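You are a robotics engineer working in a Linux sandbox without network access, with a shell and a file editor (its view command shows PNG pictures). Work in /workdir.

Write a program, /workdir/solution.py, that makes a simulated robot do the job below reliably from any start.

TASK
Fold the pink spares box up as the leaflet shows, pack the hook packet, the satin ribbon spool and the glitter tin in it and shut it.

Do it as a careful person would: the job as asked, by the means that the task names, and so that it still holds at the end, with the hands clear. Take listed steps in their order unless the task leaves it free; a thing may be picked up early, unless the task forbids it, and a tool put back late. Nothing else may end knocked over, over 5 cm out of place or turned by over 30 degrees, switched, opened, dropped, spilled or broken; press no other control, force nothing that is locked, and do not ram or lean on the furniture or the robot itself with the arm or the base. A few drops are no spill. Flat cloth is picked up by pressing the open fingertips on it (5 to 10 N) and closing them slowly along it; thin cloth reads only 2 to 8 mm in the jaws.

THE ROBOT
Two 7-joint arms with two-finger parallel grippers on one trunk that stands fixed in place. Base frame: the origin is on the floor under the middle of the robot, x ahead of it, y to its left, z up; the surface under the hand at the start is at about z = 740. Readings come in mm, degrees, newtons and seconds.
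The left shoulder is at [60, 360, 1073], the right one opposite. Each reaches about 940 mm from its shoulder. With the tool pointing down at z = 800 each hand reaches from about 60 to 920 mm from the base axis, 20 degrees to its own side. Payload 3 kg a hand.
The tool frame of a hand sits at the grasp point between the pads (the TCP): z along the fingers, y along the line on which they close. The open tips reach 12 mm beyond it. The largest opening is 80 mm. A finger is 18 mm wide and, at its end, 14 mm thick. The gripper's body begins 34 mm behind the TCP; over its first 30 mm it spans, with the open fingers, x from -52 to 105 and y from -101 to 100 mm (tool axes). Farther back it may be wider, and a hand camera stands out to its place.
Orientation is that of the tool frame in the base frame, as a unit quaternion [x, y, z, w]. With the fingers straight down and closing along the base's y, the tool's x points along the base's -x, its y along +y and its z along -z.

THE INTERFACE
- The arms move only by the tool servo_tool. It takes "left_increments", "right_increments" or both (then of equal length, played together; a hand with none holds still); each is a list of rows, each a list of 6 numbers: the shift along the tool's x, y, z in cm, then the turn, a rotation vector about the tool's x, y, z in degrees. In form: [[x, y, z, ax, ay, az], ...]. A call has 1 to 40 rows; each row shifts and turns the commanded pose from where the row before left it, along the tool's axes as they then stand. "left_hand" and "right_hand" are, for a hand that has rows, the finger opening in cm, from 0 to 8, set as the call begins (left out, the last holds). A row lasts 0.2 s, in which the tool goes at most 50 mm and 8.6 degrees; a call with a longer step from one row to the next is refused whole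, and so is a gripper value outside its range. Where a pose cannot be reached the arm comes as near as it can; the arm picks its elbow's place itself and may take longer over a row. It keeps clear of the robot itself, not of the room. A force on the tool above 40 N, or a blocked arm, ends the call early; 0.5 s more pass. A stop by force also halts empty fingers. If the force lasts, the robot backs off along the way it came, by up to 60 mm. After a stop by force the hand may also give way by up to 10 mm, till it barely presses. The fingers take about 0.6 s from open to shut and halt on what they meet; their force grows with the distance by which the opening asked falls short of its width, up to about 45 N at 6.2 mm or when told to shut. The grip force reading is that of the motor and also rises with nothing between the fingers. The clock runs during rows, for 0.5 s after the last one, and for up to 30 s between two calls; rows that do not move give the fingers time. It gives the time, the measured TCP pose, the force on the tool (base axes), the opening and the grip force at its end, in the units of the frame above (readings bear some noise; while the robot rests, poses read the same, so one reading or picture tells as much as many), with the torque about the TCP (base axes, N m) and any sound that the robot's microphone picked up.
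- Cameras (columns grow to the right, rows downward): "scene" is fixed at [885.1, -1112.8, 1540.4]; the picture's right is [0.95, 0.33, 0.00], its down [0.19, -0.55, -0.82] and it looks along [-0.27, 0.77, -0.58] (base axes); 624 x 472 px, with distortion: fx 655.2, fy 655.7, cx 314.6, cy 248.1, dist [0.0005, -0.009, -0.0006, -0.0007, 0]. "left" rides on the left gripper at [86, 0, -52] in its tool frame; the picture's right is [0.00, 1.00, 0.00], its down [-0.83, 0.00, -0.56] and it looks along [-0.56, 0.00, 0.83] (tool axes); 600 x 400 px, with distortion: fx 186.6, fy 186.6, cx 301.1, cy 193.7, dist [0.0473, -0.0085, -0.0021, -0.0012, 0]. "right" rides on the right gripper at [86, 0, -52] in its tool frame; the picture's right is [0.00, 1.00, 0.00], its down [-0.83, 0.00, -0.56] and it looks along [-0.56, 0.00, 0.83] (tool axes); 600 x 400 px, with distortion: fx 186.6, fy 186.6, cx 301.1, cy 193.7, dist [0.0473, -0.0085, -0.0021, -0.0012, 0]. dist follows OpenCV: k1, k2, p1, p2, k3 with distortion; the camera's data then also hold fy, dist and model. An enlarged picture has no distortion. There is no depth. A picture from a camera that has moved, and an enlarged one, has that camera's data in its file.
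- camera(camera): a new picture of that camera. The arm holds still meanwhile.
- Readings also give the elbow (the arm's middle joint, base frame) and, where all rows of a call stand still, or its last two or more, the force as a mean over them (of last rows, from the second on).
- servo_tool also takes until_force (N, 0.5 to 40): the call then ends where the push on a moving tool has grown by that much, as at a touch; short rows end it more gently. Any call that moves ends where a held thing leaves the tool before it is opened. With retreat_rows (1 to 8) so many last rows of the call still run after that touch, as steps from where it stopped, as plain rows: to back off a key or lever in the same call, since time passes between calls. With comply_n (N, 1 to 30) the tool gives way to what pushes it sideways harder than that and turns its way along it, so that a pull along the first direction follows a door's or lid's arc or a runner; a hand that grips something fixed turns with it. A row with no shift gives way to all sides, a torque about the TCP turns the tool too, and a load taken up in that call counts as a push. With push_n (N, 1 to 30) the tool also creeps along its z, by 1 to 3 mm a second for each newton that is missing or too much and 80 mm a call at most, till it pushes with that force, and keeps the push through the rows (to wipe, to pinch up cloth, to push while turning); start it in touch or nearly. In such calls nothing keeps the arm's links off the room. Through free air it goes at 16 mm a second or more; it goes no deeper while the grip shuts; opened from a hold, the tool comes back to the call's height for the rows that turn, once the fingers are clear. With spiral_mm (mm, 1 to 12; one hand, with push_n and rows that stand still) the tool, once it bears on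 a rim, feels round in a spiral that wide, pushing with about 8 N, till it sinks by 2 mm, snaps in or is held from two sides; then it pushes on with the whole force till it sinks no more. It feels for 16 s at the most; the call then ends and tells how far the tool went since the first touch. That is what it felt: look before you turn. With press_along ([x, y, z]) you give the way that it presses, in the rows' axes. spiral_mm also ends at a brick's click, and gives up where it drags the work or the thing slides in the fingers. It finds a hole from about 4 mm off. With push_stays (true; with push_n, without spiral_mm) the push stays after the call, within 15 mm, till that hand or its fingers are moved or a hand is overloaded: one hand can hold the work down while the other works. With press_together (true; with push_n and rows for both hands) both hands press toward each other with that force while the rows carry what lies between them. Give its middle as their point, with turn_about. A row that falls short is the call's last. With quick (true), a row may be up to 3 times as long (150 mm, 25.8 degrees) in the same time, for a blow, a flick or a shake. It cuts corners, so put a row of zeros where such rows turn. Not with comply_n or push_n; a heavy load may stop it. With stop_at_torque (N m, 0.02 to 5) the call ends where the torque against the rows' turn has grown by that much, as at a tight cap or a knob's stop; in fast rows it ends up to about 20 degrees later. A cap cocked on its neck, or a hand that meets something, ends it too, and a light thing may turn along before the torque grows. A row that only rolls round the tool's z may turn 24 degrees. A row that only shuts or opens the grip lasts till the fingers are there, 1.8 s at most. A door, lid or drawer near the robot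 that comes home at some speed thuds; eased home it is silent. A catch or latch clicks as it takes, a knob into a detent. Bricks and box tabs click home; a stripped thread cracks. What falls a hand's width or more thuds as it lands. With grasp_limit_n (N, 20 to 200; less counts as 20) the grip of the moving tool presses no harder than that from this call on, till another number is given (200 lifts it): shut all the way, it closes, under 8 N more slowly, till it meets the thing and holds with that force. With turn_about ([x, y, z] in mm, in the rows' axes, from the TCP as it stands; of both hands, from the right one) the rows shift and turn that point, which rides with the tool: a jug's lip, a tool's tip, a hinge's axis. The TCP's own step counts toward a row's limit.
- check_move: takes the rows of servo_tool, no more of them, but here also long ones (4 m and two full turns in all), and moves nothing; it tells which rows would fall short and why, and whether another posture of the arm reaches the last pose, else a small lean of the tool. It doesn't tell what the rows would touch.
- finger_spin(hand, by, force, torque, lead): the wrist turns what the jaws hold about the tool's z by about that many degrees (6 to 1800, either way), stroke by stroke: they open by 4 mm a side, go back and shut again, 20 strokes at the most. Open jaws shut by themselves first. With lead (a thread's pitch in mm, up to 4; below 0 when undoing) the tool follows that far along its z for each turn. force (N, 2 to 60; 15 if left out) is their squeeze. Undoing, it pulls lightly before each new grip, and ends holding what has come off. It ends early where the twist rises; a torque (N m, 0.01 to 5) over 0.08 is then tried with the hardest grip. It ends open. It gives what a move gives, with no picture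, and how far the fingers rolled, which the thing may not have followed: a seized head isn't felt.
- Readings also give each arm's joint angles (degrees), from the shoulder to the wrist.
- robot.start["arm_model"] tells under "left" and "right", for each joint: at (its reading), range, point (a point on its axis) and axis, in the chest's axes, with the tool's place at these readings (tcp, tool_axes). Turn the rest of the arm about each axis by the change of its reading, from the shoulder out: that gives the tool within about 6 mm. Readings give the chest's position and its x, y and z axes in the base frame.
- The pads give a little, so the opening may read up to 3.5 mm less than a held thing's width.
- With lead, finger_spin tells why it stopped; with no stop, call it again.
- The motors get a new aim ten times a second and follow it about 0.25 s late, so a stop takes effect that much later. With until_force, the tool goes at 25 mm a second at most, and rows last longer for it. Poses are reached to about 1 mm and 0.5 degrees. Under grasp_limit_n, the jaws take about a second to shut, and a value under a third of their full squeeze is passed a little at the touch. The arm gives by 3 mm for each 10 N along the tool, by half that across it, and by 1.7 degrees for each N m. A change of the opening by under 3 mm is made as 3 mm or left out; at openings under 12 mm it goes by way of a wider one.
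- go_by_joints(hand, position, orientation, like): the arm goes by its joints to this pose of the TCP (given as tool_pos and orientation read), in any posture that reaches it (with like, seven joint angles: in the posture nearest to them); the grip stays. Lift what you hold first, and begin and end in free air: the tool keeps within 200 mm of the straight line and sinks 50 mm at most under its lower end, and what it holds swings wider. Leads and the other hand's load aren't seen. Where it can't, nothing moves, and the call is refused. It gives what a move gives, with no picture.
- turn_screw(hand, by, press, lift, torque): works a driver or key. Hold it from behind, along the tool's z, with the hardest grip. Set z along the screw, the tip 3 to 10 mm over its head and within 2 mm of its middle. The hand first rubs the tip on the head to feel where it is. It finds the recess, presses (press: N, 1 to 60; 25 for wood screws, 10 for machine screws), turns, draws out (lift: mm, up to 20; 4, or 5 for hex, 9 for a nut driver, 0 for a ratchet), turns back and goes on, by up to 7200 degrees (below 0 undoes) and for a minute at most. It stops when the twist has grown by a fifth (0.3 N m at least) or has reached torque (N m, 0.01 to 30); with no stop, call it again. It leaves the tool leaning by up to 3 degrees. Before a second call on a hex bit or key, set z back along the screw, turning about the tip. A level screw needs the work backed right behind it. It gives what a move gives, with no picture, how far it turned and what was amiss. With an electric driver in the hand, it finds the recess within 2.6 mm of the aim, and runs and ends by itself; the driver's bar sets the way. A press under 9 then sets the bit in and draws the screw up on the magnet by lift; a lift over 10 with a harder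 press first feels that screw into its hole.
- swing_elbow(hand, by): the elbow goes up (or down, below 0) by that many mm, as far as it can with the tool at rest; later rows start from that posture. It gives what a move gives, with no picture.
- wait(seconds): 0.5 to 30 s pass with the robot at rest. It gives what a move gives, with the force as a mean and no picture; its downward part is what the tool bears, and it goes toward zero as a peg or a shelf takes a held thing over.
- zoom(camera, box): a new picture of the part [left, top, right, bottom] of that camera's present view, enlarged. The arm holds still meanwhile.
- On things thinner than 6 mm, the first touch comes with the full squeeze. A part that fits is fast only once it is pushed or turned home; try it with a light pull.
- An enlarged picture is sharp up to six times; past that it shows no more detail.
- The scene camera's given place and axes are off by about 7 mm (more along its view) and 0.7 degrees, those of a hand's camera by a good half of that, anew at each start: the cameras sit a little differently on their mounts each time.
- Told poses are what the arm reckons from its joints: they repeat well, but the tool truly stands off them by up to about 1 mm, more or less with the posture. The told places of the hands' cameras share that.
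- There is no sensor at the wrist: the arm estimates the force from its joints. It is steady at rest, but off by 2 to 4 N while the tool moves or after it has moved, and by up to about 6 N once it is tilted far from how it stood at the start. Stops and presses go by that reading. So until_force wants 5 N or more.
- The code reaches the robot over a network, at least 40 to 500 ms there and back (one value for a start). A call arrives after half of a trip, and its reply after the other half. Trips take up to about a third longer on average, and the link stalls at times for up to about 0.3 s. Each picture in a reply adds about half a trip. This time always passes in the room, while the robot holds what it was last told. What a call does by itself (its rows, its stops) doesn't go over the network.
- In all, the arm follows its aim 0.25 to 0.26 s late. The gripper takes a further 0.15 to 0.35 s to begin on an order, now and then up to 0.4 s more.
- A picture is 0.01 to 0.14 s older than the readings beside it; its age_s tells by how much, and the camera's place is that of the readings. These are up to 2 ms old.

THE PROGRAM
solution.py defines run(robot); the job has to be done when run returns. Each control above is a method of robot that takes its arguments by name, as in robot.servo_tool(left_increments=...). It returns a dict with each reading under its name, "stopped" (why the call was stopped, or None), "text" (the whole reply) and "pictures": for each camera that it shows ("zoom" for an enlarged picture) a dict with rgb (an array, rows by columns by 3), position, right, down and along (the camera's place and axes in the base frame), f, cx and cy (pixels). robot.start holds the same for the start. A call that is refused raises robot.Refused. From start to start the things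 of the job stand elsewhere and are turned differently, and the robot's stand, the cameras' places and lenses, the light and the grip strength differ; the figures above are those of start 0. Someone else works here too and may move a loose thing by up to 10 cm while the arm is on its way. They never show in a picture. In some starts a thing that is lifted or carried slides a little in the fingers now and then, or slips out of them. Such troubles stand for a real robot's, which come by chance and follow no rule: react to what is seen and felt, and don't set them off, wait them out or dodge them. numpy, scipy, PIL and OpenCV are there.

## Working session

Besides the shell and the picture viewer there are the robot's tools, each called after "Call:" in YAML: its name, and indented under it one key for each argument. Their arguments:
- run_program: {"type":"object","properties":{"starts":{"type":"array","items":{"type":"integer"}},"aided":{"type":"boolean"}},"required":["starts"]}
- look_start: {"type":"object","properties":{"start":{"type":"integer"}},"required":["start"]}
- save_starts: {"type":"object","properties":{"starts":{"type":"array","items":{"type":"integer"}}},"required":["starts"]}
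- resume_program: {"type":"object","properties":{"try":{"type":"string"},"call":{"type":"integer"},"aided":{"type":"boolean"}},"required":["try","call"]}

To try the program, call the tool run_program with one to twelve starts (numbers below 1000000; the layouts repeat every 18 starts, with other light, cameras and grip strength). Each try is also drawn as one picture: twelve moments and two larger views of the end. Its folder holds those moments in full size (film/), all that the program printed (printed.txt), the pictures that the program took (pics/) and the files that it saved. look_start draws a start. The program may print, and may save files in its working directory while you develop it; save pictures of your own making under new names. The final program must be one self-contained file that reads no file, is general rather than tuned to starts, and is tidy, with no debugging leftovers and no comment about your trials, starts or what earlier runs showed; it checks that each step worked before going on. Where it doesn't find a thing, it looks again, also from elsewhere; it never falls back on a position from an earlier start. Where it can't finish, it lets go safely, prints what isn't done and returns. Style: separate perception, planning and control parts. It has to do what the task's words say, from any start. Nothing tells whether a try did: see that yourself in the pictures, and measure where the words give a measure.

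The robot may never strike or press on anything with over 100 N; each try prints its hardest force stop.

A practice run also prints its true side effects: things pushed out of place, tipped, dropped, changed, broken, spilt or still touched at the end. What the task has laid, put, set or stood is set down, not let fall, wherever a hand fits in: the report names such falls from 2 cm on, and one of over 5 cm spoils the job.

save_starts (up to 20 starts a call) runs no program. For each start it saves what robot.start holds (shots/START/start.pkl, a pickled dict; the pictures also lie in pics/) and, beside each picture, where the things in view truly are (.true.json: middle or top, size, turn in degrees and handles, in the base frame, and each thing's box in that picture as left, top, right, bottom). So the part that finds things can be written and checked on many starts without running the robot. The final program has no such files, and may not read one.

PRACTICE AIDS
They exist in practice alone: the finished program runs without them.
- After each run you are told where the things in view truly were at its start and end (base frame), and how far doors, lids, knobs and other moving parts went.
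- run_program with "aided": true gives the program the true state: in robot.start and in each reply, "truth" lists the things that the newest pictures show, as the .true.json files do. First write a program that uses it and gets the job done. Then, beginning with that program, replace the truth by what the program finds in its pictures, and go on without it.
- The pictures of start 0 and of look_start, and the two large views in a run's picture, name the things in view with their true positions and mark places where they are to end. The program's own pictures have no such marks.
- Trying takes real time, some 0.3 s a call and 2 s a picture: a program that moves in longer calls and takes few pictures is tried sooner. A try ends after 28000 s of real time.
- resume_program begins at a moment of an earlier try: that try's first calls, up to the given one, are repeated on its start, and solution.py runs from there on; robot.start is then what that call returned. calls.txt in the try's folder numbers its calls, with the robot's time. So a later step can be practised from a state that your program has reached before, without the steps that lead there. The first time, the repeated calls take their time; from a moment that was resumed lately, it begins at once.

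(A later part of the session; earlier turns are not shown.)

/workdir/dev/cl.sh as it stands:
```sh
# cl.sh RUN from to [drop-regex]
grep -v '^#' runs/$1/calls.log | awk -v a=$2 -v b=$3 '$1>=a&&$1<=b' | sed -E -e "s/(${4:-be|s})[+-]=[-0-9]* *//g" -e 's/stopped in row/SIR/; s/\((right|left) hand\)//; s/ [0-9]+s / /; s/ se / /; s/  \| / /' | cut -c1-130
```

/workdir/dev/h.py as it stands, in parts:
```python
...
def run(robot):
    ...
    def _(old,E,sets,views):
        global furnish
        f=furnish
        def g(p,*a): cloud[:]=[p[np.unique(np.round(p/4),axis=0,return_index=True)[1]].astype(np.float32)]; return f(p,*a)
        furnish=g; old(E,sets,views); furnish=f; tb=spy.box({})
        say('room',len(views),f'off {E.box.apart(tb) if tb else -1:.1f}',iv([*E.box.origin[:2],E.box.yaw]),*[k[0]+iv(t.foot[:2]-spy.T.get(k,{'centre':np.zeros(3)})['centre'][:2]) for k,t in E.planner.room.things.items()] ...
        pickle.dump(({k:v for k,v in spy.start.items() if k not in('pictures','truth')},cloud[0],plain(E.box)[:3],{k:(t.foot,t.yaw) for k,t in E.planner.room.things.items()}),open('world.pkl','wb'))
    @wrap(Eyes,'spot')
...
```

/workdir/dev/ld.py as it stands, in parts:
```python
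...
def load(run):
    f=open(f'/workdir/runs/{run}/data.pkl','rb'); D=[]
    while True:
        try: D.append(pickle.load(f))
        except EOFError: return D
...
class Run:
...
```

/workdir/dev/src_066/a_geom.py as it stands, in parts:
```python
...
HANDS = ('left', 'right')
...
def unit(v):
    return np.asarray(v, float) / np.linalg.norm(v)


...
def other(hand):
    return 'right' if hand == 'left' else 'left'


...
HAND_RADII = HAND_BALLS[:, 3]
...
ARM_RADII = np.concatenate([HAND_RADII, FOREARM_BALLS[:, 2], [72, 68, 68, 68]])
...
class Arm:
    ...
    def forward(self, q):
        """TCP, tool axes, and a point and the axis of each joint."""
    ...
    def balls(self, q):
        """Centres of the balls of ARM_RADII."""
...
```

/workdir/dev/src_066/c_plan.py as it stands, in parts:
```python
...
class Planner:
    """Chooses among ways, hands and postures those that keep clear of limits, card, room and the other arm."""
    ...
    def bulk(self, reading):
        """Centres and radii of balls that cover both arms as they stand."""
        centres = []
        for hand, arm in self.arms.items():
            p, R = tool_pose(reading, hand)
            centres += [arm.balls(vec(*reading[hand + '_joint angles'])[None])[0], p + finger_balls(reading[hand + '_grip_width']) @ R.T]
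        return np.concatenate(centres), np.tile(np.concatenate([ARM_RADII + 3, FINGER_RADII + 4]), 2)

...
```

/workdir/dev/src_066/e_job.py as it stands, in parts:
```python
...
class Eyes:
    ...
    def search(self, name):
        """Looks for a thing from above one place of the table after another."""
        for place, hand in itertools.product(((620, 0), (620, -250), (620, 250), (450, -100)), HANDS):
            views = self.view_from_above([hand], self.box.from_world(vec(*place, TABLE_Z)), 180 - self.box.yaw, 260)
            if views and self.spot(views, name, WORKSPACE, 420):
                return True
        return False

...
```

```bash
cd /workdir && sh dev/cl.sh 066_start8 344 380 'w' | cut -c1-75; echo ...; sh dev/cl.sh 066_start8 400 450 'w' | cut -c1-110; cat dev/ld.py | head -60
```

```text
344 l 11 [350 369 310] F [2 0 -0] w0 H25 [597 -258 58] be+=82 be-=85 flap=5
345 go l 0 [350 368 311] F [1 1 0] w0 H27 [597 -258 58] be+=82 be-=85 flap=
346 l 4 [396 432 346] F [1 0 0] w0 H30 [597 -258 58] be+=82 be-=85 flap=58 
347 r 6 [-43 145 15] F [-1 1 2] w50 H1 SIR 2 : F at 40 N [596 -259 58] be+=
348 r 6 [-44 146 133] F [-1 -0 -1] w50 H1 [595 -258 58] be+=82 be-=85 flap=
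349 r 5 [41 129 128] F [-1 0 -1] w50 H2 [595 -258 58] be+=82 be-=85 flap=58
350 go r 0 [42 129 128] F [-1 0 -1] w50 H2 [595 -258 58] be+=82 be-=85 flap
351 r 4 [77 129 118] F [-1 1 0] w50 H2 [595 -258 58] be+=82 be-=85 flap=58 
353 r 8 [43 190 18] F [-0 -0 1] w50 H1 [595 -258 58] be+=82 be-=85 flap=58 
354 r 4 [43 190 18] F [-8 5 28] w50 H2 [595 -258 58] be+=82 be-=85 flap=58 
355 r 3 [43 190 18] F [-5 5 28] w50 H2 [595 -258 58] be+=82 be-=85 flap=58 
356 r 6 [77 129 111] F [-1 -0 -0] w50 H1 [595 -259 58] be+=82 be-=85 flap=5
357 r 2 [70 102 128] F [0 1 -0] w50 H1 [595 -259 58] be+=82 be-=85 flap=58 
359 r 8 [42 151 18] F [-0 1 0] w50 H1 [595 -258 58] be+=82 be-=85 flap=58 f
360 r 4 [42 151 17] F [-10 7 30] w50 H1 [595 -258 58] be+=82 be-=85 flap=58
361 r 3 [42 151 17] F [-5 4 28] w50 H1 [595 -258 58] be+=82 be-=85 flap=58 
362 r 6 [69 102 119] F [-1 0 -1] w50 H1 [595 -259 58] be+=82 be-=85 flap=58
363 r 7 [1 -62 134] F [-1 1 -0] w50 H1 [595 -259 58] be+=82 be-=85 front=90
365 r 5 [2 -63 39] F [-0 1 -1] w36 H1 [595 -259 58] be+=82 be-=85 front=90 
366 r 1 [1 -63 39] F [-0 1 -1] w9 H1 [594 -258 58] be+=82 be-=85 front=90 f
367 r 5 [41 -63 39] F [-0 1 -1] w9 H1 [615 -224 58] be+=82 be-=85 front=90 
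368 r 1 [41 -63 39] F [-0 0 -1] w36 H1 [615 -224 58] be+=82 be-=85 front=90
369 r 3 [41 -62 134] F [0 -0 -2] w36 H1 [615 -224 58] be+=82 be-=85 front=9
371 r 10 [-165 106 345] F [0 -0 0] w36 H2 [615 -224 58] be+=82 be-=85 flap=
372 l 17 [62 191 164] F [2 1 1] w0 H1 [615 -224 58] be+=82 be-=85 flap=58 f
373 go l 0 [63 190 163] F [1 0 1] w0 H1 [615 -224 58] be+=82 be-=85 flap=58
374 l 2 [42 190 140] F [2 1 0] w0 H1 [615 -224 58] be+=82 be-=85 flap=58 in
376 l 8 [41 190 15] F [1 1 -0] w50 H1 [615 -224 58] be+=82 be-=85 flap=58 f
377 l 4 [41 189 15] F [2 11 29] w50 H1 [616 -225 58] be+=82 be-=85 flap=58 
378 l 3 [41 189 15] F [1 2 26] w50 H1 [616 -225 58] be+=82 be-=85 flap=58 f
379 r 7 [-143 195 136] F [1 -0 -1] w36 H28 [616 -225 58] be+=82 be-=85 flap
...
400 go r 0 [-78 207 275] F [0 -1 -0] w0 H1 [613 -223 58] be+=82 be-=85 flap=58 fe+=90 s+=89 s-=89 top=78 
401 r 5 [-40 190 153] F [-1 -0 -2] w0 H1 SIR 5 : F at 40 N [613 -223 58] be+=82 be-=85 flap=58 inner=101 s+=89
402 r 2 [-42 190 156] F [-0 0 -2] w0 H1 right hand out of reach, appro:row 1 (row 1: the arm would meet the ot
403 r 9 [-41 190 158] F [-0 -0 -2] w0 H1 right hand out of reach, appro:row 1 (row 1: the arm would meet the o
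404 r 8 [-41 190 158] F [-0 -0 -2] w0 H1 right hand out of reach, appro:row 1 (row 1: the arm would meet the o
405 r 8 [-78 174 273] F [-1 0 -0] w0 H2 [613 -223 58] be+=82 be-=85 flap=58 fe+=90 inner=101 s+=89 s-=89 
406 go r 0 [-78 175 272] F [-1 0 -1] w0 H2 [613 -223 58] be+=82 be-=85 flap=58 fe+=90 inner=101 s+=89 s-=89 
407 r 5 [-41 149 144] F [-3 1 9] w0 H9 [613 -223 58] be+=82 be-=85 flap=58 inner=101 s+=89 s-=89 top=78 
409 r 8 [-39 143 117] F [-1 0 -1] w50 H3 SIR 4 : F at 51 N [613 -223 58] be+=82 be-=85 flap=58 inner=101 s+=89
410 r 7 [-36 147 89] F [-0 2 -2] w50 H5 SIR 4 : F at 41 N [615 -225 58] be+=82 be-=85 flap=58 inner=101 s+=89 
411 r 3 [-39 146 137] F [-0 -0 -1] w50 H2 [615 -225 58] be+=82 be-=85 flap=58 inner=101 s+=89 s-=89 top=78 
412 go r 0 [-39 147 136] F [0 -0 -1] w50 H1 [615 -225 58] be+=82 be-=85 flap=58 inner=101 s+=89 s-=89 top=78 
413 r 7 [-42 164 136] F [-0 0 -0] w50 H2 right hand out of reach, appro:row 4 (row 4: the arm would meet the o
414 r 5 [-42 164 136] F [-0 0 -0] w50 H2 right hand out of reach, appro:row 1 (row 1: the arm would meet the o
415 r 7 [-43 135 137] F [-1 0 -1] w50 H2 [616 -225 58] be+=82 be-=85 flap=58 inner=101 s+=89 s-=89 top=78 
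417 r 8 [-20 142 66] F [-2 -0 2] w50 H5 SIR 6 : F at 40 N [620 -218 59] be+=82 be-=85 flap=58 inner=101 s+=89 
418 r 5 [-21 142 63] F [-4 -2 2] w50 H5 SIR 3 : F at 40 N [621 -215 59] be+=82 be-=85 flap=58 inner=101 s+=89 
419 r 4 [-39 133 129] F [-2 -0 -1] w50 H6 [621 -216 59] be+=82 be-=85 flap=58 fe-=90 s+=89 s-=89 top=78 
420 r 2 [-37 134 128] F [-2 0 -0] w50 H5 [621 -216 59] be+=82 be-=85 flap=58 fe-=90 s+=89 s-=89 top=78 
421 go r 0 [-38 134 128] F [-2 1 -2] w50 H6 [621 -216 59] be+=82 be-=85 flap=58 fe-=90 s+=89 s-=89 top=78 
422 r 5 [-23 149 132] F [-1 0 -1] w50 H5 right hand out of reach, appro:row 5 (row 5: the arm would meet the o
423 r 2 [-23 149 132] F [-1 0 -1] w50 H5 right hand out of reach, appro:row 1 (row 1: the arm would meet the o
424 l 6 [96 254 27] F [-1 0 4] w50 H1 SIR 2 : F at 42 N [620 -204 60] be+=82 be-=84 flap=58 inner=101 s+=89 s-
425 l 5 [179 252 138] F [1 0 -0] w50 H1 [621 -203 60] be+=82 be-=84 flap=58 inner=101 s+=89 s-=89 top=78 
426 go l 0 [179 252 140] F [1 0 1] w50 H1 [621 -203 60] be+=82 be-=84 flap=58 inner=101 s+=89 s-=89 top=78 
427 l 10 [355 433 346] F [1 -0 -0] w50 H1 [621 -203 60] be+=82 be-=84 flap=58 inner=101 s+=89 s-=89 top=78 
428 go r 0 [-22 149 132] F [1 0 -0] w50 H2 [621 -203 60] be+=82 be-=84 flap=58 inner=101 s+=89 s-=89 top=78 
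429 r 6 [-72 189 137] F [-0 -0 -2] w50 H1 [621 -203 60] be+=82 be-=84 flap=58 fe-=90 s+=89 s-=89 top=78 
431 l 17 [133 53 285] F [2 -0 -2] w50 H2 [621 -203 60] be+=82 be-=84 flap=58 fe-=90 s+=89 s-=89 
432 go l 0 [133 53 285] F [1 0 -0] w50 H1 [621 -203 60] be+=82 be-=84 flap=58 fe-=90 s+=89 s-=89 
433 l 4 [71 21 210] F [1 0 0] w50 H1 [621 -203 60] be+=82 be-=84 flap=58 front=90 fe+=90 inner=101 s+=89 top=7
435 r 6 [-70 20 210] F [0 1 -2] w50 H2 [621 -203 60] be+=82 be-=84 front=90 fe+=90 fe-=90 inner=101 s+=89 s-=8
437 r 8 [-44 204 137] F [-1 -1 -1] w50 H3 [621 -203 60] be+=82 be-=84 flap=58 fe+=90 inner=101 s+=89 top=78 
439 r 8 [-13 187 18] F [-1 0 2] w50 H1 [621 -203 60] be+=82 be-=84 flap=58 fe+=90 s+=89 s-=89 top=78 
440 r 4 [-13 187 17] F [-7 4 28] w50 H1 [621 -203 60] be+=82 be-=84 flap=58 fe+=90 s+=89 s-=89 top=78 
441 r 3 [-13 187 17] F [-6 2 27] w50 H1 [621 -203 60] be+=82 be-=84 flap=58 fe+=90 s+=89 s-=89 top=78 
442 l 7 [143 207 137] F [1 0 -0] w50 H28 [621 -203 60] be+=82 be-=84 flap=58 inner=101 s+=89 s-=89 top=78 
444 l 6 [142 206 12] F [2 1 3] w0 H28 [621 -203 60] be+=82 be-=84 flap=58 inner=101 s+=89 s-=89 top=78 
445 l 22 [63 206 25] F [3 -1 4] w0 H28 [621 -203 60] be+=82 be-=84 flap=58 inner=101 s+=89 s-=89 top=78 
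446 wa r 0 [-12 186 17] F [-5 2 27] w50 H4 [621 -203 60] be+=82 be-=84 flap=58 inner=101 s+=89 s-=89 top=78 
447 l 10 [107 208 136] F [1 0 1] w0 H28 [621 -203 60] be+=82 be-=84 flap=58 inner=101 s+=89 s-=89 top=78 
450 l 11 [343 419 347] F [1 -0 0] w0 H27 [621 -203 60] be+=82 be-=84 flap=58 inner=101 s+=89 s-=89 top=78 
"""helpers for offline work on a run's data.pkl"""
import sys,pickle,time,os
exec(''.join(open(f'/workdir/src/{f}').read() for f in('a_geom.py','b_see.py','b_world.py','c_plan.py')))
np.set_printoptions(precision=1,suppress=True,linewidth=200)
def load(run):
    f=open(f'/workdir/runs/{run}/data.pkl','rb'); D=[]
    while True:
        try: D.append(pickle.load(f))
        except EOFError: return D
def world(n):
    st,P,b,th=pickle.load(open(f'/workdir/dev/worlds/{n}.pkl','rb')); b=Box(*b); pl=Planner(st); pl.room=furnish(P,b,{k:Thing(k,*v) for k,v in th.items()}); return pl,b
def parts(pl,b,c,states=None):
    arm=pl.arms[c.hand]; B=arm.balls(c.postures); keys=[k for l in c.legs for k in l.keys]; n=len(HAND_RADII)
    card=min((distance_to_card(b.from_world(x[:n]),k.angles or b.angles)-HAND_RADII).min() for x,k in zip(B,keys)); m=np.minimum(c.postures-arm.low,arm.high-c.postures).min(0)
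    R=keys[min(5,len(keys)-1)].R
    return f'{c.hand[0]}{c.cost:.0f} card{card:.0f} tab{(B[...,2]-ARM_RADII).min()-740:.0f} mar{arm.margin(c.postures).min():.0f}j{m.argmin()+1} room{min((pl.room.distance(B)-ARM_RADII).min(),99):.0f} z{(-10*R[:2,2]).round()}'
def explain(pl,b,p):
    if p.work is None: return 'none'
    A,B=pl.arms[p.work.hand].balls(p.work.postures),pl.arms[p.hold.hand].balls(p.hold.postures[-1:])[0]
    G=(np.linalg.norm(A[:,:,None]-B,axis=-1)-KEEP_APART); k,i,j=np.unravel_index(G.argmin(),G.shape)
    return f'{p.cost:.0f}<gap{G.min():.0f}@{k}:{i},{j} W {parts(pl,b,p.work)} H {parts(pl,b,p.hold)} {p.hold.legs[0].keys[-1].p[:2].round()}>'
def empty():
    pl,b=world(0); pl.room=Room([Block(vec(5000,0,0),np.eye(3),(1,1,1))],np.array([(-2000,-2000),(2000,-2000),(2000,2000),(-2000,2000.)])); return pl
def stroke_at(what):
    ang={}
    for S in folding_steps()+[SHUT]:
        for s in S:
            if s.what==what: return s,ang
            ang={**ang,**s.leaves}
class Run:
    def __init__(s,name):
        s.name=name; s.D=load(name); s.pl=Planner(s.D[0]['start']); s.V={d['n']:d for d in s.D if d['kind']=='view'}; s.tracks=[d for d in s.D if d['kind']=='track']
        s.mounts=pickle.load(open(f'/tmp/own_{name}.pkl','rb')) if name<'066' and os.path.exists(f'/tmp/own_{name}.pkl') else s.tracks[0]['mounts']; s.mounts={h:np.append(m,[0,0])[:8] for h,m in s.mounts.items()}; s.states=[d for d in s.D if d['kind']=='state']
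    def view(s,n):
        d=s.V[n]; v=View({**d['pic'],'rgb':cv2.imdecode(d['pic']['rgb'],1)},s.mounts[d['hand']].copy(),s.pl.bulk(d['reading'])); v.n=n; v.hand=d['hand']; return v
    def room(s):
        S=s.states[0]; return furnish(S['cloud'].astype(float),Box(*S['flat'][0]),{k:Thing(k,*v) for k,v in S['flat'][1].items()})
def wire(v,b,im=None,col=(0,255,0)):
    im=v.rgb.clip(0,255).astype(np.uint8).copy() if im is None else im; pos,ax=v.camera()
    for n,(R,t) in world_frames(b).items():
        P=PANELS[n].outline@R.T+t
        for a,c in zip(P,np.roll(P,-1,0)):
            if min((a-pos)@ax[:,2],(c-pos)@ax[:,2])>8: cv2.line(im,*[tuple(np.round(v.project(p)*16).astype(int).tolist()) for p in(a,c)],col,1,cv2.LINE_AA,4)
    return im
def sheet(ims,cols,scale=1,labels=None,path='/workdir/dev/m.png'):
    ims=[cv2.resize(np.ascontiguousarray((i if i.ndim==3 else np.dstack([i*255]*3)).clip(0,255).astype(np.uint8)),None,fx=scale,fy=scale,interpolation=cv2.INTER_AREA) for i in ims]
    for i,l in zip(ims,labels or []): cv2.putText(i,str(l),(4,14),0,.45,(255,255,0),1,cv2.LINE_AA)
    ims+=[ims[0]*0]*(-len(ims)%cols); cv2.imwrite(path,np.vstack([np.hstack(ims[i:i+cols]) for i in range(0,len(ims),cols)])[...,::-1])
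```

```bash
cd /workdir/dev && cat > m1.py <<'EOF'
from ld import *
import re,glob
NAMES=[f'h{i}' for i in range(len(HAND_RADII))]+[f'f{i}' for i in range(9)]+['elb','u.2','u.5','u.8']
print(len(HAND_RADII))
for f in sorted(glob.glob('/workdir/runs/06[1-9]*/log.txt')):
    L=open(f).read().split('\n'); n=int(f.split('start')[1].split('/')[0])%18
    for a,b in zip(L,L[1:]):
        if 'meet the other' in a and 'NO WAY' in b:
            hand=b.split()[4]; v=[np.array(x.split(),float) for x in re.findall(r'\[([^\]]*)\]',b)]
            if len(v)<4: continue
            pl=Planner(pickle.load(open(f.replace('log.txt','world.pkl'),'rb'))[0])
            A=pl.arms[hand].balls(v[1][None])[0]; B=pl.arms[other(hand)].balls(v[3][None])[0]
            G=np.linalg.norm(A[:,None]-B,axis=-1)-ARM_RADII[:,None]-ARM_RADII
            o=np.dstack(np.unravel_index(np.argsort(G.ravel())[:4],G.shape))[0]
            print(f[14:25],hand[0],v[1].astype(int),v[3].astype(int),*[f'{NAMES[i]}-{NAMES[j]} {G[i,j]:.0f}' for i,j in o])
EOF
python3 m1.py; grep -l "meet the other" ../runs/*/log.txt | wc -l; ls *.py | tr '\n' ' '
```

```text
32
061_start5/ r [ 57  47   2  83  -2  51 -17] [ 10 -30  -2 146  -1  64 -82] h31-h19 -3 h31-h17 0 h31-h21 1 h31-h4 7
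061_start5/ r [ 53  37   5  99  -4  44 -17] [ 10 -30  -2 146  -1  64  88] h31-h23 -16 h31-h24 16 h30-h23 18 h31-h25 37
061_start5/ r [ 53  37   5  99  -4  44 -17] [ 10 -30  -2 146  -1  64  88] h31-h23 -16 h31-h24 16 h30-h23 18 h31-h25 37
061_start5/ r [  57   34    1   99   -4   54 -197] [  9 -30  -1 146   0  64 -83] h31-h17 -2 h31-h19 3 h31-h18 6 h31-h20 10
061_start5/ r [ 57  45   2  86  -2  49 -17] [ 13 -30  -5 146  -2  64 -82] h31-h19 -6 h31-h17 -4 h31-h21 1 h31-h4 9
062_start12 r [-20 -15  36 170  31  34  -1] [47 46  6 99 35 54 42] h27-f2 7 h16-f2 16 h9-h23 34 f2-f3 34
065_start1/ r [ 72  23   3 118 -43  53 -51] [  14   48    4   85   18   74 -150] h31-u.2 27 h31-u.5 28 h30-u.2 47 h30-u.5 52
065_start7/ r [ 56   7   8 123 -54  65  32] [  13   65    6   59   41   72 -120] h31-u.8 45 h29-elb 51 h30-u.8 52 h28-elb 53
065_start7/ r [ 54   8   4 126 -50  61  40] [16 65  2 59 45 73 58] h31-elb 47 h30-elb 48 h29-elb 56 h31-u.8 57
066_start5/ r [ 72  21   2 117 -34  47 -67] [-31  38  34 120  35  44  48] h31-u.2 66 h30-u.2 76 h31-u.5 89 h29-u.2 92
066_start5/ r [ 74  20  -2 118 -55  52 -57] [ -36   40   39  121   31   42 -129] h31-u.2 79 h30-u.2 94 h29-u.2 115 h31-u.5 116
066_start5/ r [ 82   9   4 125 -37  67 -44] [ -23   49   35   99    4   73 -138] h26-u.2 68 h30-u.2 84 h31-u.2 84 h29-u.2 90
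066_start5/ r [ 72  20   1 119 -35  46 -62] [-19  40  32 109   3  60  42] h31-u.2 69 h30-u.2 80 h31-u.5 81 h29-u.2 95
066_start5/ r [ 94  21 -21 121 -24  42  99] [ -21   41   34  109    2   59 -136] h31-u.2 70 h30-u.2 80 h31-u.5 88 h29-u.2 96
066_start8/ r [110 -26 -88 150 -44  38   0] [  45   30    0  118   -2   36 -104] h27-f2 5 h16-f2 9 h21-h28 14 h17-h27 15
066_start8/ r [109 -26 -87 150 -44  38   0] [  45   30    0  118   -2   36 -104] h27-f2 6 h16-f2 8 h21-h28 14 h22-h29 16
066_start8/ r [ 23   2   3 151   1  26 -38] [  46   36   -1  114   -4   46 -101] h16-f2 8 h28-h31 11 h22-h30 11 h21-h29 11
066_start8/ r [-12   8  36 145  -2  28 -63] [  46   37   -1  112   -4   48 -100] h28-h31 -6 h20-h30 -6 h18-h30 -4 h19-h29 -3
21
c1.py c2.py c3.py c_plan_v1.py c_plan_v2.py c_plan_v3.py c_plan_v4.py c_plan_v5.py c_plan_v6.py c_plan_v7.py d_ctrl_v5.py d_ctrl_v6.py dbg.py e1.py e10.py e2.py e3.py e4.py e5.py e6.py e7.py e8.py e9.py ed.py ev.py fake.py gain.py geo.py h.py kin.py ld.py lib0.py m1.py mont.py n1.py p1.py p2.py p3.py pert.py pl.py r2.py rect.py s1.py s2.py s3.py s4.py s5.py s6.py slots.py state.py steps.py study.py t1.py t2.py t3.py tab.py th.py v1.py v2.py v3.py v4.py why.py x1.py x10.py x11.py x12.py x12f.py x13.py x14.py x15.py x16.py x2.py x3.py x4.py x5.py x6.py x63.py x64.py x7.py x8.py x9.py x_post.py x_prise.py 
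```

```bash
cd /workdir/dev && cat > m2.py <<'EOF'
from ld import *
import re,glob
NAMES=[f'h{i}' for i in range(len(HAND_RADII))]+[f'f{i}' for i in range(9)]+['elb','u.2','u.5','u.8']
def col(pl,hand,q,o):
    A=pl.arms[hand].balls(q[None])[0]; s=pl.arms[o].shoulder; d=A-s; out=[]
    g=np.hypot(np.hypot(d[:,0],d[:,1]),np.maximum(d[:,2],0))-ARM_RADII; i=g.argmin(); return g[i],NAMES[i],d[i]
for f in sorted(glob.glob('/workdir/runs/06[5-9]*/log.txt')):
    L=open(f).read().split('\n')
    for a,b in zip(L,L[1:]):
        if 'meet the other' in a and 'NO WAY' in b:
            hand=b.split()[4]; v=[np.array(x.split(),float) for x in re.findall(r'\[([^\]]*)\]',b)]
            pl=Planner(pickle.load(open(f.replace('log.txt','world.pkl'),'rb'))[0])
            print(f[14:25],hand[0],*col(pl,hand,v[1],other(hand)),'goal',*col(pl,hand,v[2],other(hand)))
print(pl.arms['left'].points,pl.arms['left'].axes)
res=[]
for f in sorted(glob.glob('/workdir/runs/06[5-9]*/data.pkl')):
    R=Run(f.split('/')[3])
    for n,d in R.V.items():
        for h in HANDS:
            q=np.array(d['reading'][h+'_joint angles'])
            for o in HANDS: res.append((o==h,*col(R.pl,h,q,o),R.name,n)) if o!=h else None
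for r in sorted(res,key=lambda r:r[1])[:14]: print(*r[1:])
EOF
python3 m2.py; grep -h "out of reach" ../runs/06[1-9]*/log.txt | sed 's/.*(row [0-9]*: //; s/;.*//' | sort | uniq -c
```

```text
065_start1/ r 125.7604279574457 h31 [  94.8 -141.6   21.8] goal 115.90900668930078 h31 [  81.9 -139.3   10.1]
065_start7/ r 253.22997955932044 h31 [ 183.3 -204.8  118.3] goal 224.1163614359857 h31 [ 194.4 -182.3   44. ]
065_start7/ r 295.6914259783879 h31 [ 231.1 -233.    95.1] goal 228.50613790964968 h31 [ 186.2 -198.4   36.5]
066_start5/ r 145.7559695165592 h31 [ 114.  -140.6   63.3] goal 104.60651810632694 h31 [  69.9 -125.4   45.6]
066_start5/ r 145.2261374487138 h31 [ 104.1 -154.8   41.8] goal 67.1404071540736 h31 [  -4.6 -113.   -14.7]
066_start5/ r 131.16515571231463 h26 [  77.3 -138.6   11.6] goal 76.61050123228323 h31 [  -6.5 -122.4  -18. ]
066_start5/ r 155.28514233796074 h31 [ 118.5 -151.2   60.2] goal 111.25045187292594 h31 [  65.5 -138.2   36.5]
066_start5/ r 151.73556893633113 h31 [ 110.9 -154.    55.5] goal 111.48439188769154 h31 [  66.  -137.8   38.2]
066_start8/ r 548.0759786533274 h16 [ 308.6 -485.3  -89.7] goal 511.0096560846166 f2 [ 262.5 -499.    15.7]
066_start8/ r 548.9112251476639 h16 [ 309.6 -485.6  -86.9] goal 511.0096560846166 f2 [ 262.5 -499.    15.7]
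066_start8/ r 522.9321038169528 f2 [ 276.2 -505.3    9. ] goal 505.17236581149007 f2 [ 258.6 -494.4   15.7]
066_start8/ r 540.6678211720214 f2 [ 311.1 -505.5   11.3] goal 534.5002114627468 f2 [ 306.2 -501.2   16. ]
[[  60.   360.  1073. ]
 [  60.   360.  1073. ]
 [   4.   399.5 1381.5]
 [  63.3  344.9 1399.2]
 [ 342.9   94.4 1283.8]
 [ 342.9   94.4 1283.8]
 [ 408.9   36.2 1176.8]] [[ 0.   0.  -1. ]
 [ 0.6  0.8  0. ]
 [ 0.2 -0.1 -1. ]
 [ 0.7  0.7  0. ]
 [-0.7  0.6  0.5]
 [ 0.7  0.7 -0. ]
 [ 0.  -0.   1. ]]
142.51374053186123 h31 [ 129.3 -132.3   36.3] 065_start1 428
152.17865282253783 h10 [ 107.2 -143.6 -110.3] 066_start5 331
158.31142128897397 h23 [ 127.4 -123.3 -135.2] 065_start1 333
159.55793022357585 h10 [ 117.8 -144.6 -110. ] 066_start5 341
159.55793022357585 h10 [ 117.8 -144.6 -110. ] 066_start5 342
165.4901500469462 h18 [ 125.8 -128.  -123.8] 066_start5 344
166.6146338743387 f2 [129.  177.6   7.7] 066_start12 332
170.80026039973808 f2 [140.8 173.8   7.8] 066_start12 342
170.80026039973808 f2 [140.8 173.8   7.8] 066_start12 343
175.39238394701542 h30 [ 155.8 -156.2   18.2] 066_start5 349
175.39238394701542 h30 [ 155.8 -156.2   18.2] 066_start5 350
176.22112947431222 h23 [ 161.6  109.5 -135.4] 066_start3 421
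178.37520777789695 f2 [  95.3 -210.8  -24.5] 065_start1 338
178.37520777789695 f2 [  95.3 -210.8  -24.5] 065_start1 339
     49 the arm would meet the other arm
```

```bash
cd /workdir/dev && cat > m2.py <<'EOF'
from ld import *
import re,glob
NAMES=[f'h{i}' for i in range(len(HAND_RADII))]+[f'f{i}' for i in range(9)]+['elb','u.2','u.5','u.8']
def col(pl,hand,q,qo):
    A=pl.arms[hand].balls(q[None])[0]; o=pl.arms[other(hand)]; _,_,P,AX=o.forward(qo[None]); out=[]
    up=unit(P[0,2]-o.shoulder)
    for k,z,u in((-80,0,0),(80,0,0),(-70,-90,0),(70,-90,0),(-70,0,90),(70,0,90)):
        g=np.linalg.norm(A-(o.shoulder+k*AX[0,1]+z*Z+u*up),axis=1)-ARM_RADII-60; out.append(f'{g.min():.0f}{NAMES[g.argmin()]}')
    return out
for f in sorted(glob.glob('/workdir/runs/06[5-9]*/log.txt')):
    L=open(f).read().split('\n')
    for a,b in zip(L,L[1:]):
        if 'meet the other' in a and 'NO WAY' in b and ('start5' in f or 'start1/' in f):
            hand=b.split()[4]; v=[np.array(x.split(),float) for x in re.findall(r'\[([^\]]*)\]',b)]
            pl=Planner(pickle.load(open(f.replace('log.txt','world.pkl'),'rb'))[0])
            print(f[14:25],hand[0],*col(pl,hand,v[1],v[3]))
res=[]
for f in sorted(glob.glob('/workdir/runs/06[5-9]*/data.pkl')):
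    R=Run(f.split('/')[3])
    for n,d in R.V.items():
        for h in HANDS:
            c=col(R.pl,h,np.array(d['reading'][h+'_joint angles']),np.array(d['reading'][other(h)+'_joint angles']))
            res.append((min(int(re.match(r'-?\d+',x)[0]) for x in c[:2]),h,*c,R.name,n))
for r in sorted(res,key=lambda r:r[0])[:12]: print(*r[1:])
EOF
python3 m2.py
```

```text
065_start1/ r 27h31 127h31 67h30 144h31 -22h31 92h31
066_start5/ r 13h30 162h31 54h28 173h26 8h31 145h31
066_start5/ r 9h31 164h31 64h30 182h31 30h31 160h31
066_start5/ r -7h26 151h26 43h10 162h26 24h26 150h26
066_start5/ r 28h31 170h31 70h28 182h26 6h31 146h31
066_start5/ r 21h31 168h31 59h23 168h27 9h31 148h31
right 28h31 151h31 70h29 169h30 -17h31 118h31 065_start1 428
right 42f2 161h26 68h18 147h10 41h31 150h31 066_start5 344
right 53h26 171h26 44h10 153h10 57h31 161h31 066_start5 331
right 55f2 171h26 83f2 163h26 38h31 148h31 066_start5 349
right 55f2 171h26 83f2 163h26 38h31 148h31 066_start5 350
right 60f2 177h26 53h10 159h10 66h31 168h31 066_start5 341
right 60f2 177h26 53h10 159h10 66h31 168h31 066_start5 342
right 68f2 178f2 86h23 144h23 54f2 155h31 065_start1 333
right 68f2 161h31 83f2 170h23 65h31 124h31 065_start1 338
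right 68f2 161h31 83f2 170h23 65h31 124h31 065_start1 339
left 202h23 70f2 164h23 97h23 183f2 57f2 066_start3 421
right 73h31 198h31 105h30 198h26 60h31 178h31 066_start5 404
```

```bash
cd /workdir && sh dev/cl.sh 066_start3 62 160 's-' | grep -v " go \| ca " | cut -c1-95 | awk 'NR>=6' | head -90
```

```text
70 l 17 [183 22 276] F [-1 -1 2] w80 H2 [546 -201 51] s+=20
72 l 6 [88 -21 134] F [-0 -2 2] w80 H1 [546 -201 51] s+=20
74 l 8 [50 2 18] F [0 -1 2] w56 H1 [546 -201 51] s+=20
75 l 4 [50 -0 17] F [-1 7 27] w56 H1 [547 -202 51] s+=20
76 l 3 [50 0 17] F [-2 -2 27] w56 H1 [547 -202 51] s+=20
77 r 10 [-128 -41 139] F [-1 -0 1] w56 H29 [547 -202 51] s+=20
79 r 4 [-106 -42 37] F [-2 1 1] w80 H27 [547 -202 51] s+=20
80 r 5 [-99 -42 15] F [-5 -1 3] w80 H27 [547 -202 51] s+=20
81 r 7 [-97 -43 15] F [-11 -2 3] w80 H27 [547 -202 51] s+=20
82 r 6 [-88 -42 40] F [-1 0 -2] w80 H27 [547 -202 51] s+=20
83 r 6 [-100 -42 15] F [-5 -2 1] w80 H28 [547 -202 51] s+=20
84 r 6 [-97 -42 15] F [-5 -1 1] w80 H28 [547 -202 51] s+=20
85 r 9 [-86 -42 42] F [-2 -1 -2] w80 H28 [547 -202 51] s+=20
86 wa r 0 [-87 -42 43] F [-2 -1 -2] w80 H28 [547 -202 51] s+=20
87 r 7 [-124 -42 139] F [-0 -1 -2] w80 H28 [547 -202 51] s+=20
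90 r 6 [-151 8 321] F [-3 0 -2] w80 H27 [547 -202 51] s+=20
92 r 2 [-149 17 346] F [-3 -1 -3] w80 H29 [547 -202 51] s+=20
93 l 6 [88 -16 118] F [-0 -1 -0] w56 H4 [544 -200 51] s+=20
95 l 14 [70 20 210] F [-1 -1 1] w56 H2 [544 -200 51] s+=20
97 r 7 [-116 41 335] F [-1 -1 -1] w80 H3 [544 -200 51] s+=20
99 r 6 [-70 21 210] F [-1 -0 1] w80 H3 [544 -200 51] s+=20
101 r 6 [-149 15 347] F [-0 -1 0] w80 H3 [544 -200 51] s+=20
103 l 6 [67 8 139] F [-2 -1 0] w56 H3 [544 -200 51] s+=20
105 l 8 [47 -3 17] F [-2 -1 1] w56 H3 [544 -200 51] s+=20
106 l 4 [47 -4 16] F [-2 8 27] w56 H3 [545 -201 51] s+=20
107 l 3 [47 -4 16] F [-1 0 27] w56 H3 [545 -201 51] s+=20
109 r 9 [-128 -42 139] F [-2 -0 1] w80 H29 [545 -201 51] s+=20
111 r 4 [-106 -43 36] F [-3 -0 0] w80 H29 [545 -201 51] s+=20
112 r 5 [-100 -42 15] F [-2 -1 3] w80 H28 [545 -201 51] s+=20
113 r 7 [-97 -42 15] F [-11 -0 4] w80 H28 [545 -201 51] s+=20
114 r 6 [-88 -42 40] F [-2 -0 -2] w80 H28 [545 -201 51] s+=20
115 r 6 [-100 -42 15] F [-4 -1 3] w80 H28 [545 -201 51] s+=20
116 r 6 [-97 -42 15] F [-6 -1 3] w80 H28 [545 -201 51] s+=20
117 r 9 [-87 -42 42] F [-3 1 -2] w80 H28 [546 -201 51] s+=20
118 wa r 0 [-87 -42 43] F [-3 0 -2] w80 H28 [546 -201 51] s+=20
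119 r 7 [-123 -42 139] F [-1 -1 0] w80 H28 [546 -201 51] s+=20
122 r 7 [-149 17 346] F [-1 -0 -2] w80 H27 [546 -201 51] s+=20
123 l 6 [67 13 123] F [-1 -1 -1] w56 H2 [543 -198 51] s+=20
124 l 5 [74 58 245] F [-1 -3 0] w56 H2 [543 -198 51] s+=20
126 l 5 [71 21 209] F [-1 0 0] w56 H2 [543 -198 51] s+=20
128 r 5 [-97 19 280] F [-1 0 -1] w80 H1 [543 -198 51] s+=20
130 r 5 [-71 20 210] F [-1 1 1] w80 H2 [543 -198 51] s+=20
132 r 6 [-149 13 347] F [-2 -1 0] w80 H2 [543 -198 51] s+=20
134 l 17 [88 21 133] F [-2 -1 0] w56 H2 [543 -198 51] s+=20
136 l 8 [50 -1 18] F [-1 -1 0] w56 H2 [543 -198 51] s+=20
137 l 4 [50 -3 17] F [-2 6 27] w56 H2 [544 -200 51] s+=20
138 l 3 [50 -3 17] F [-3 -0 27] w56 H2 [544 -200 51] s+=20
140 r 13 [-128 23 139] F [-1 -1 2] w80 H28 [544 -200 51] s+=20
142 r 4 [-105 22 37] F [-2 -1 -1] w80 H29 [544 -200 51] s+=20
143 r 5 [-99 22 15] F [-5 -1 3] w80 H27 [544 -200 51] s+=20
144 r 7 [-97 22 15] F [-10 -2 4] w80 H27 [544 -200 51] s+=20
145 r 6 [-91 23 38] F [-7 -2 -1] w80 H27 [544 -199 51] s+=20 s-=29
146 r 6 [-97 22 15] F [-3 -1 2] w80 H27 [544 -199 51] s+=20 s-=9
147 r 6 [-95 22 14] F [-9 -2 3] w80 H27 [544 -199 51] s+=20 s-=8
148 r 9 [-86 22 41] F [-5 -2 -3] w80 H27 [544 -199 51] s+=20 s-=38
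149 wa r 0 [-86 22 42] F [-4 -2 -3] w80 H27 [544 -199 51] s+=20 s-=38
150 r 7 [-122 22 139] F [-2 0 -1] w80 H27 [544 -199 51] s+=20 s-=17
153 r 5 [-158 51 270] F [-2 -1 -0] w80 H26 [544 -199 51] s+=20 s-=17
155 r 10 [-154 0 138] F [-1 -2 2] w80 H28 [544 -199 51] s+=20 s-=17
157 r 6 [-155 -0 13] F [-2 1 1] w0 H28 [544 -199 51] s+=20 s-=17
158 r 22 [-69 -0 39] F [-7 -0 4] w0 H27 [544 -199 51] be-=-3 fe-=-3 s+=20 s-=137
159 r 22 [-61 -0 27] F [-5 4 26] w0 H28 [544 -199 51] be-=-56 fe-=-57 s+=20 s-=156
160 r 10 [-115 -0 144] F [-1 -0 -1] w0 H29 [544 -199 51] be-=-28 fe-=-28 s+=20 s-=87
```

```bash
cd /workdir && grep -A3 "PRISE UP THE SIDE-" runs/066_start[03]/log.txt | cut -c1-130;  sh dev/cl.sh 066_start0 234 268 'front|top|inner' | cut -c1-150 | sed 's/ [a-z][a-z]*[+-]=[-0-9]*//g'; grep -B6 -A4 "ROLL" runs/066_start0/log.txt | cut -c1-120
```

```text
runs/066_start0/log.txt:#66 143s PRISE UP THE SIDE-
runs/066_start0/log.txt-#89 197s   ok r cost 5 hold [15 -0] [-7 -4 6]
runs/066_start0/log.txt-#91 197s   see lr moved 2 off 1.2 sup 0.74 s- 0/0
runs/066_start0/log.txt-#103 222s   REVIEW off 0.9 sup 0.87 s- 0/0
runs/066_start0/log.txt:#103 222s PRISE UP THE SIDE-
runs/066_start0/log.txt-#122 265s   ok r cost 2 hold [35 -0] [-7 -4 6]
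runs/066_start0/log.txt-#124 265s   see lr moved 2 off 1.1 sup 0.83 s- 19/20
runs/066_start0/log.txt-#124 265s FOLD THE SIDE- OVER
--
runs/066_start3/log.txt:#62 118s PRISE UP THE SIDE-
runs/066_start3/log.txt-#87 169s   ok r cost 1 hold [49 2] [-8 5 4]
runs/066_start3/log.txt-#89 169s   see lr moved 2 off 0.7 sup 0.80 s- 3/0
runs/066_start3/log.txt-#100 186s   REVIEW off 0.3 sup 0.89 s- 1/0
runs/066_start3/log.txt:#100 186s PRISE UP THE SIDE-
runs/066_start3/log.txt-#119 225s   ok r cost 1 hold [47 -3] [8 5 -2]
runs/066_start3/log.txt-#121 225s   see lr moved 0 off 0.7 sup 0.79 s- 2/1
runs/066_start3/log.txt-#131 240s   REVIEW off 0.8 sup 0.87 s- 1/1
runs/066_start3/log.txt:#131 240s PRISE UP THE SIDE-
runs/066_start3/log.txt-#150 281s   ok r cost 1 hold [49 -2] [-8 -5 4]
runs/066_start3/log.txt-#152 281s   see lr moved 3 off 1.7 sup 0.67 s- 13/17
runs/066_start3/log.txt-#152 281s FOLD THE SIDE- OVER
235 r 9 [-52 -101 164] F [1 1 -1] w30 H26 [569 -198 26] front=23 inner=81
236 go r 0 [-54 -102 164] F [1 1 0] w30 H24 [569 -198 26] front=23 inner=81
237 r 4 [-25 -100 137] F [2 -0 1] w30 H25 [569 -198 26] front=23 inner=81
239 r 4 [-24 -100 47] F [-0 -1 -1] w80 H24 [569 -198 26] front=23 inner=81
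240 r 14 [-25 -46 84] F [0 -4 0] w80 H25 [569 -198 26] front=85 inner=81
241 r 1 [-25 -53 80] F [0 -1 -1] w66 H25 [569 -198 26] back=2 front=84 inner=81
242 r 1 [-25 -57 77] F [3 -1 0] w56 H25 [569 -198 26] front=84 inner=81
243 r 1 [-25 -61 74] F [4 0 0] w47 H25 [569 -198 26] front=84 inner=81
244 r 1 [-25 -64 71] F [1 -3 0] w36 H25 [569 -198 26] back=2 front=85 inner=81
245 r 5 [-24 -57 60] F [2 -2 1] w36 H24 [569 -198 26] front=88 inner=98 top=3
246 wa r 0 [-24 -57 59] F [3 -1 1] w36 H24 [569 -198 26] front=88 inner=99 top=3
247 r 2 [-24 -59 52] F [1 -1 3] w30 H24 [569 -198 26] front=88 inner=117 top=6
248 r 2 [-25 -60 46] F [1 2 4] w24 H23 [569 -199 26] front=90 inner=129 top=10
249 r 2 [-24 -60 42] F [-2 4 14] w19 H23 [569 -199 26] front=90 inner=128 top=24
250 r 2 [-24 -61 32] F [2 1 8] w15 H25 [569 -199 26] front=90 inner=123 top=46
251 r 4 [-24 -64 31] F [3 -7 5] w9 H25 [569 -199 26] front=91 inner=122 top=57
252 r 2 [-24 -64 31] F [-3 -4 20] w9 H24 [569 -199 26] front=90 inner=121 top=59
253 r 2 [-24 -64 31] F [-5 -3 30] w9 H23 [569 -199 26] front=90 inner=120 top=60
254 r 2 [-24 -64 30] F [-7 -5 31] w9 H23 [569 -199 26] front=90 inner=119 top=60
255 r 8 [-23 -64 30] F [-6 -6 32] w9 H23 [569 -199 26] front=90 inner=119 top=61
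256 r 8 [-23 -64 29] F [-7 -5 32] w9 H23 [569 -199 26] front=90 inner=119 top=61
257 r 8 [-23 -64 28] F [-4 -5 32] w9 H23 [569 -199 26] front=90 inner=118 top=61
258 r 8 [-23 -64 28] F [-5 -4 34] w9 H23 [569 -199 26] front=90 inner=118 top=62
259 r 8 [-23 -64 28] F [-4 -4 34] w9 H23 [569 -199 26] front=90 inner=118 top=62
260 r 8 [-23 -64 28] F [-5 -6 35] w10 H23 [569 -199 26] front=90 inner=117 top=62
261 r 8 [-23 -64 28] F [-5 -6 35] w10 H23 [569 -199 26] front=90 inner=117 top=63
262 r 8 [-23 -64 28] F [-5 -6 34] w10 H23 [569 -199 26] front=90 inner=116 top=63
263 r 8 [-23 -64 28] F [-5 -6 34] w10 H23 [569 -199 26] front=90 inner=116 top=64
264 r 1 [-23 -62 23] F [1 1 11] w34 H25 [570 -199 26] front=89 inner=100 top=62
265 r 4 [-25 -61 132] F [2 -1 -1] w34 H23 [570 -199 26] front=52 inner=81 top=35
268 r 7 [-131 -51 311] F [1 1 -0] w34 H22 [570 -199 26] inner=81
#200 444s FOLD THE INNER WALL OVER
#221 490s   ok r cost 1 hold [52 104] [10 -0 0]
#223 490s   see lr moved 6 off 0.6 sup 0.83 inner 77/80 top 5/1 front 1/0
#223 490s LIFT THE FRONT WALL
#232 510s   ok r cost 0 hold [52 104] [10 -0 0]
#234 510s   see lr moved 2 off 0.4 sup 0.91 front 25/23 fe+ 91/83
#234 510s ROLL THE INNER WALL IN
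#265 569s   ok r cost 4 hold [52 104] [10 -0 0]
#267 569s   see lr moved 2 off 0.6 sup 0.91 front 54/52 top 34/35 inner 82/81
#277 584s   REVIEW off 0.7 sup 0.88 front 54/52 top 34/35 inner 82/81 s+ 89/88 s- 88/88 fe+ 99/86 fe- 98/86
#277 584s ROLL THE INNER WALL IN
#307 655s ! r heard:click, click
#309 658s   ok r cost 4 hold [52 104] [-10 0 0]
#311 658s   see lr moved 2 off 1.4 sup 0.93 front 90/90 top 82/79 inner 97/100
#311 658s TURN THE BACK EAR+ IN
```

```bash
cd /workdir && cat > dev/st1.py <<'EOF'
import re,glob,sys
for what,k in(('SIDE-','s-'),('SIDE+','s+'),('WING-','w-'),('WING+','w+'),('FLAP','flap')):
  print('==',what)
  for f in sorted(glob.glob(f'/workdir/runs/{sys.argv[1]}*/calls.log')):
    L=open(f).read().split('\n')
    for i,l in enumerate(L):
        if 'PRISE UP THE '+what in l:
            seg=[]
            for m in L[i+1:]:
                seg.append(m)
                if m.startswith('#') and ('  ok' in m or 'FAILED' in m): break
            res=next((m for m in L[i+len(seg):i+len(seg)+4] if ' see ' in m),'')
            c=[m for m in seg if not m.startswith('#')]
            if len(c)<8: continue
            c=c[-7:]
            def g(m): 
                a=re.search(re.escape(k)+r'=(-?\d+)',m); return a and a.group(1)
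            pos=lambda m:re.findall(r'\[([^\]]*)\]',m)[:2]
            r=re.search(re.escape(k)+r' (-?\d+)/(\S+)',res)
            ok=r and int(r.group(1))>=5
            if not ok or len(sys.argv)>2: print(f[14:25],c[0].split()[3],*pos(c[0]),sep='|',end=' '); print(re.search(r'w\d+',c[0]).group(0),'1st',g(c[1]),pos(c[1])[1],'2nd',g(c[4]),'res',r and r.group(0),'' if ok else '<<<<')
EOF
python3 dev/st1.py '06[56]' all | head -42; python3 dev/st1.py '06[56]'
```

```text
== SIDE-
065_start1/|r|-96 42 14|-10 -1 8 w80 1st 27 -8 -1 -0 2nd 39 res s- 15/18 
065_start11|r|-99 42 15|-10 -1 4 w80 1st 6 -3 -1 1 2nd 35 res s- 19/16 
065_start15|r|-98 -43 14|-10 1 2 w80 1st 4 -1 2 2 2nd 34 res s- 17/15 
065_start16|r|-96 41 14|-11 3 5 w80 1st 27 -9 2 -0 2nd 38 res s- 16/18 
065_start17|r|-97 43 14|-11 -1 6 w80 1st 6 0 -1 0 2nd 36 res s- 14/17 
065_start2/|l|-97 -43 15|-11 -0 1 w80 1st 29 -9 -2 -0 2nd 41 res s- 19/19 
065_start4/|r|-98 -42 14|-11 -0 7 w80 1st 28 -9 -5 2 2nd 39 res s- 18/18 
065_start7/|r|-96 -43 14|-10 1 2 w80 1st 3 0 3 -1 2nd 34 res s- 13/15 
066_start0/|r|-100 42 15|-12 1 8 w80 1st None 1 -1 1 2nd None res s- 0/0 <<<<
066_start0/|r|-98 43 14|-11 3 6 w80 1st 28 -8 1 2 2nd 40 res s- 19/20 
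066_start10|r|-97 -41 15|-11 1 2 w80 1st 6 -1 -2 -2 2nd 35 res s- 12/16 
066_start12|r|-96 -43 15|-11 1 3 w80 1st 29 -8 -0 0 2nd 42 res s- 21/20 
066_start3/|r|-97 -43 15|-11 -2 3 w80 1st None -1 0 -2 2nd None res s- 3/0 <<<<
066_start3/|r|-97 -42 15|-11 -0 4 w80 1st None -2 -0 -2 2nd None res s- 2/1 <<<<
066_start3/|r|-97 22 15|-10 -2 4 w80 1st 29 -7 -2 -1 2nd 38 res s- 13/17 
066_start5/|r|-96 -44 14|-10 1 6 w80 1st 29 -9 -2 0 2nd 39 res s- 18/19 
066_start6/|r|-97 -43 15|-11 -3 4 w80 1st 29 -8 -4 2 2nd 40 res s- 17/19 
066_start8/|r|-98 42 14|-10 -2 4 w80 1st 28 -7 -0 -1 2nd 38 res s- 17/17 
066_start9/|r|-96 -42 14|-11 -0 5 w80 1st 28 -6 -2 -2 2nd 36 res s- 18/17 
== SIDE+
065_start1/|l|98 42 15|11 -1 3 w80 1st 29 6 -0 -2 2nd 38 res s+ 13/18 
065_start11|l|97 43 15|11 0 0 w80 1st 6 1 -0 -0 2nd 37 res s+ 16/17 
065_start15|l|97 -43 14|11 1 6 w80 1st 29 11 -1 3 2nd 38 res s+ 18/18 
065_start16|l|98 43 15|11 -2 1 w80 1st 29 9 1 1 2nd 41 res s+ 16/20 
065_start17|l|97 43 14|11 -0 0 w80 1st 6 1 1 -2 2nd 36 res s+ 18/16 
065_start2/|r|98 -42 15|10 0 5 w80 1st 27 10 -0 0 2nd 37 res s+ 19/17 
065_start4/|l|106 23 15|11 -2 3 w64 1st 30 9 0 2 2nd 40 res s+ 19/19 
065_start7/|l|98 -42 14|11 0 0 w80 1st 7 0 -0 -0 2nd 39 res s+ 18/18 
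066_start0/|r|96 23 15|11 1 0 w80 1st 6 0 -3 -0 2nd 36 res s+ 12/16 
066_start10|l|95 -44 14|10 -1 0 w80 1st 31 9 -1 -1 2nd 41 res s+ 16/19 
066_start12|l|97 -43 14|10 1 4 w80 1st 28 8 -3 2 2nd 38 res s+ 17/18 
066_start3/|l|97 -42 14|10 -3 1 w80 1st 31 8 -2 2 2nd 43 res s+ 21/20 
066_start5/|l|98 43 14|11 1 1 w80 1st 30 7 3 1 2nd 41 res s+ 18/20 
066_start6/|l|96 -43 15|11 -1 2 w80 1st 29 9 -1 -1 2nd 40 res s+ 16/19 
066_start8/|l|105 42 15|11 2 4 w63 1st 28 9 -0 -0 2nd 39 res s+ 18/19 
066_start9/|l|98 44 15|11 -2 -0 w80 1st 30 8 1 -1 2nd 41 res s+ 19/20 
== WING-
065_start1/|r|-85 195 14|-11 -0 8 w80 1st 30 -11 1 1 2nd 42 res w- 18/21 
065_start11|r|-86 196 14|-13 -0 6 w80 1st 29 -10 1 0 2nd 39 res w- 19/19 
065_start15|r|-93 190 15|-12 -1 3 w63 1st 33 -6 2 -1 2nd 44 res w- 21/22 
065_start16|r|-84 195 14|-11 1 4 w80 1st 31 -9 0 -1 2nd 43 res w- 20/21 
== SIDE-
066_start0/|r|-100 42 15|-12 1 8 w80 1st None 1 -1 1 2nd None res s- 0/0 <<<<
066_start3/|r|-97 -43 15|-11 -2 3 w80 1st None -1 0 -2 2nd None res s- 3/0 <<<<
066_start3/|r|-97 -42 15|-11 -0 4 w80 1st None -2 -0 -2 2nd None res s- 2/1 <<<<
== SIDE+
== WING-
== WING+
== FLAP
```

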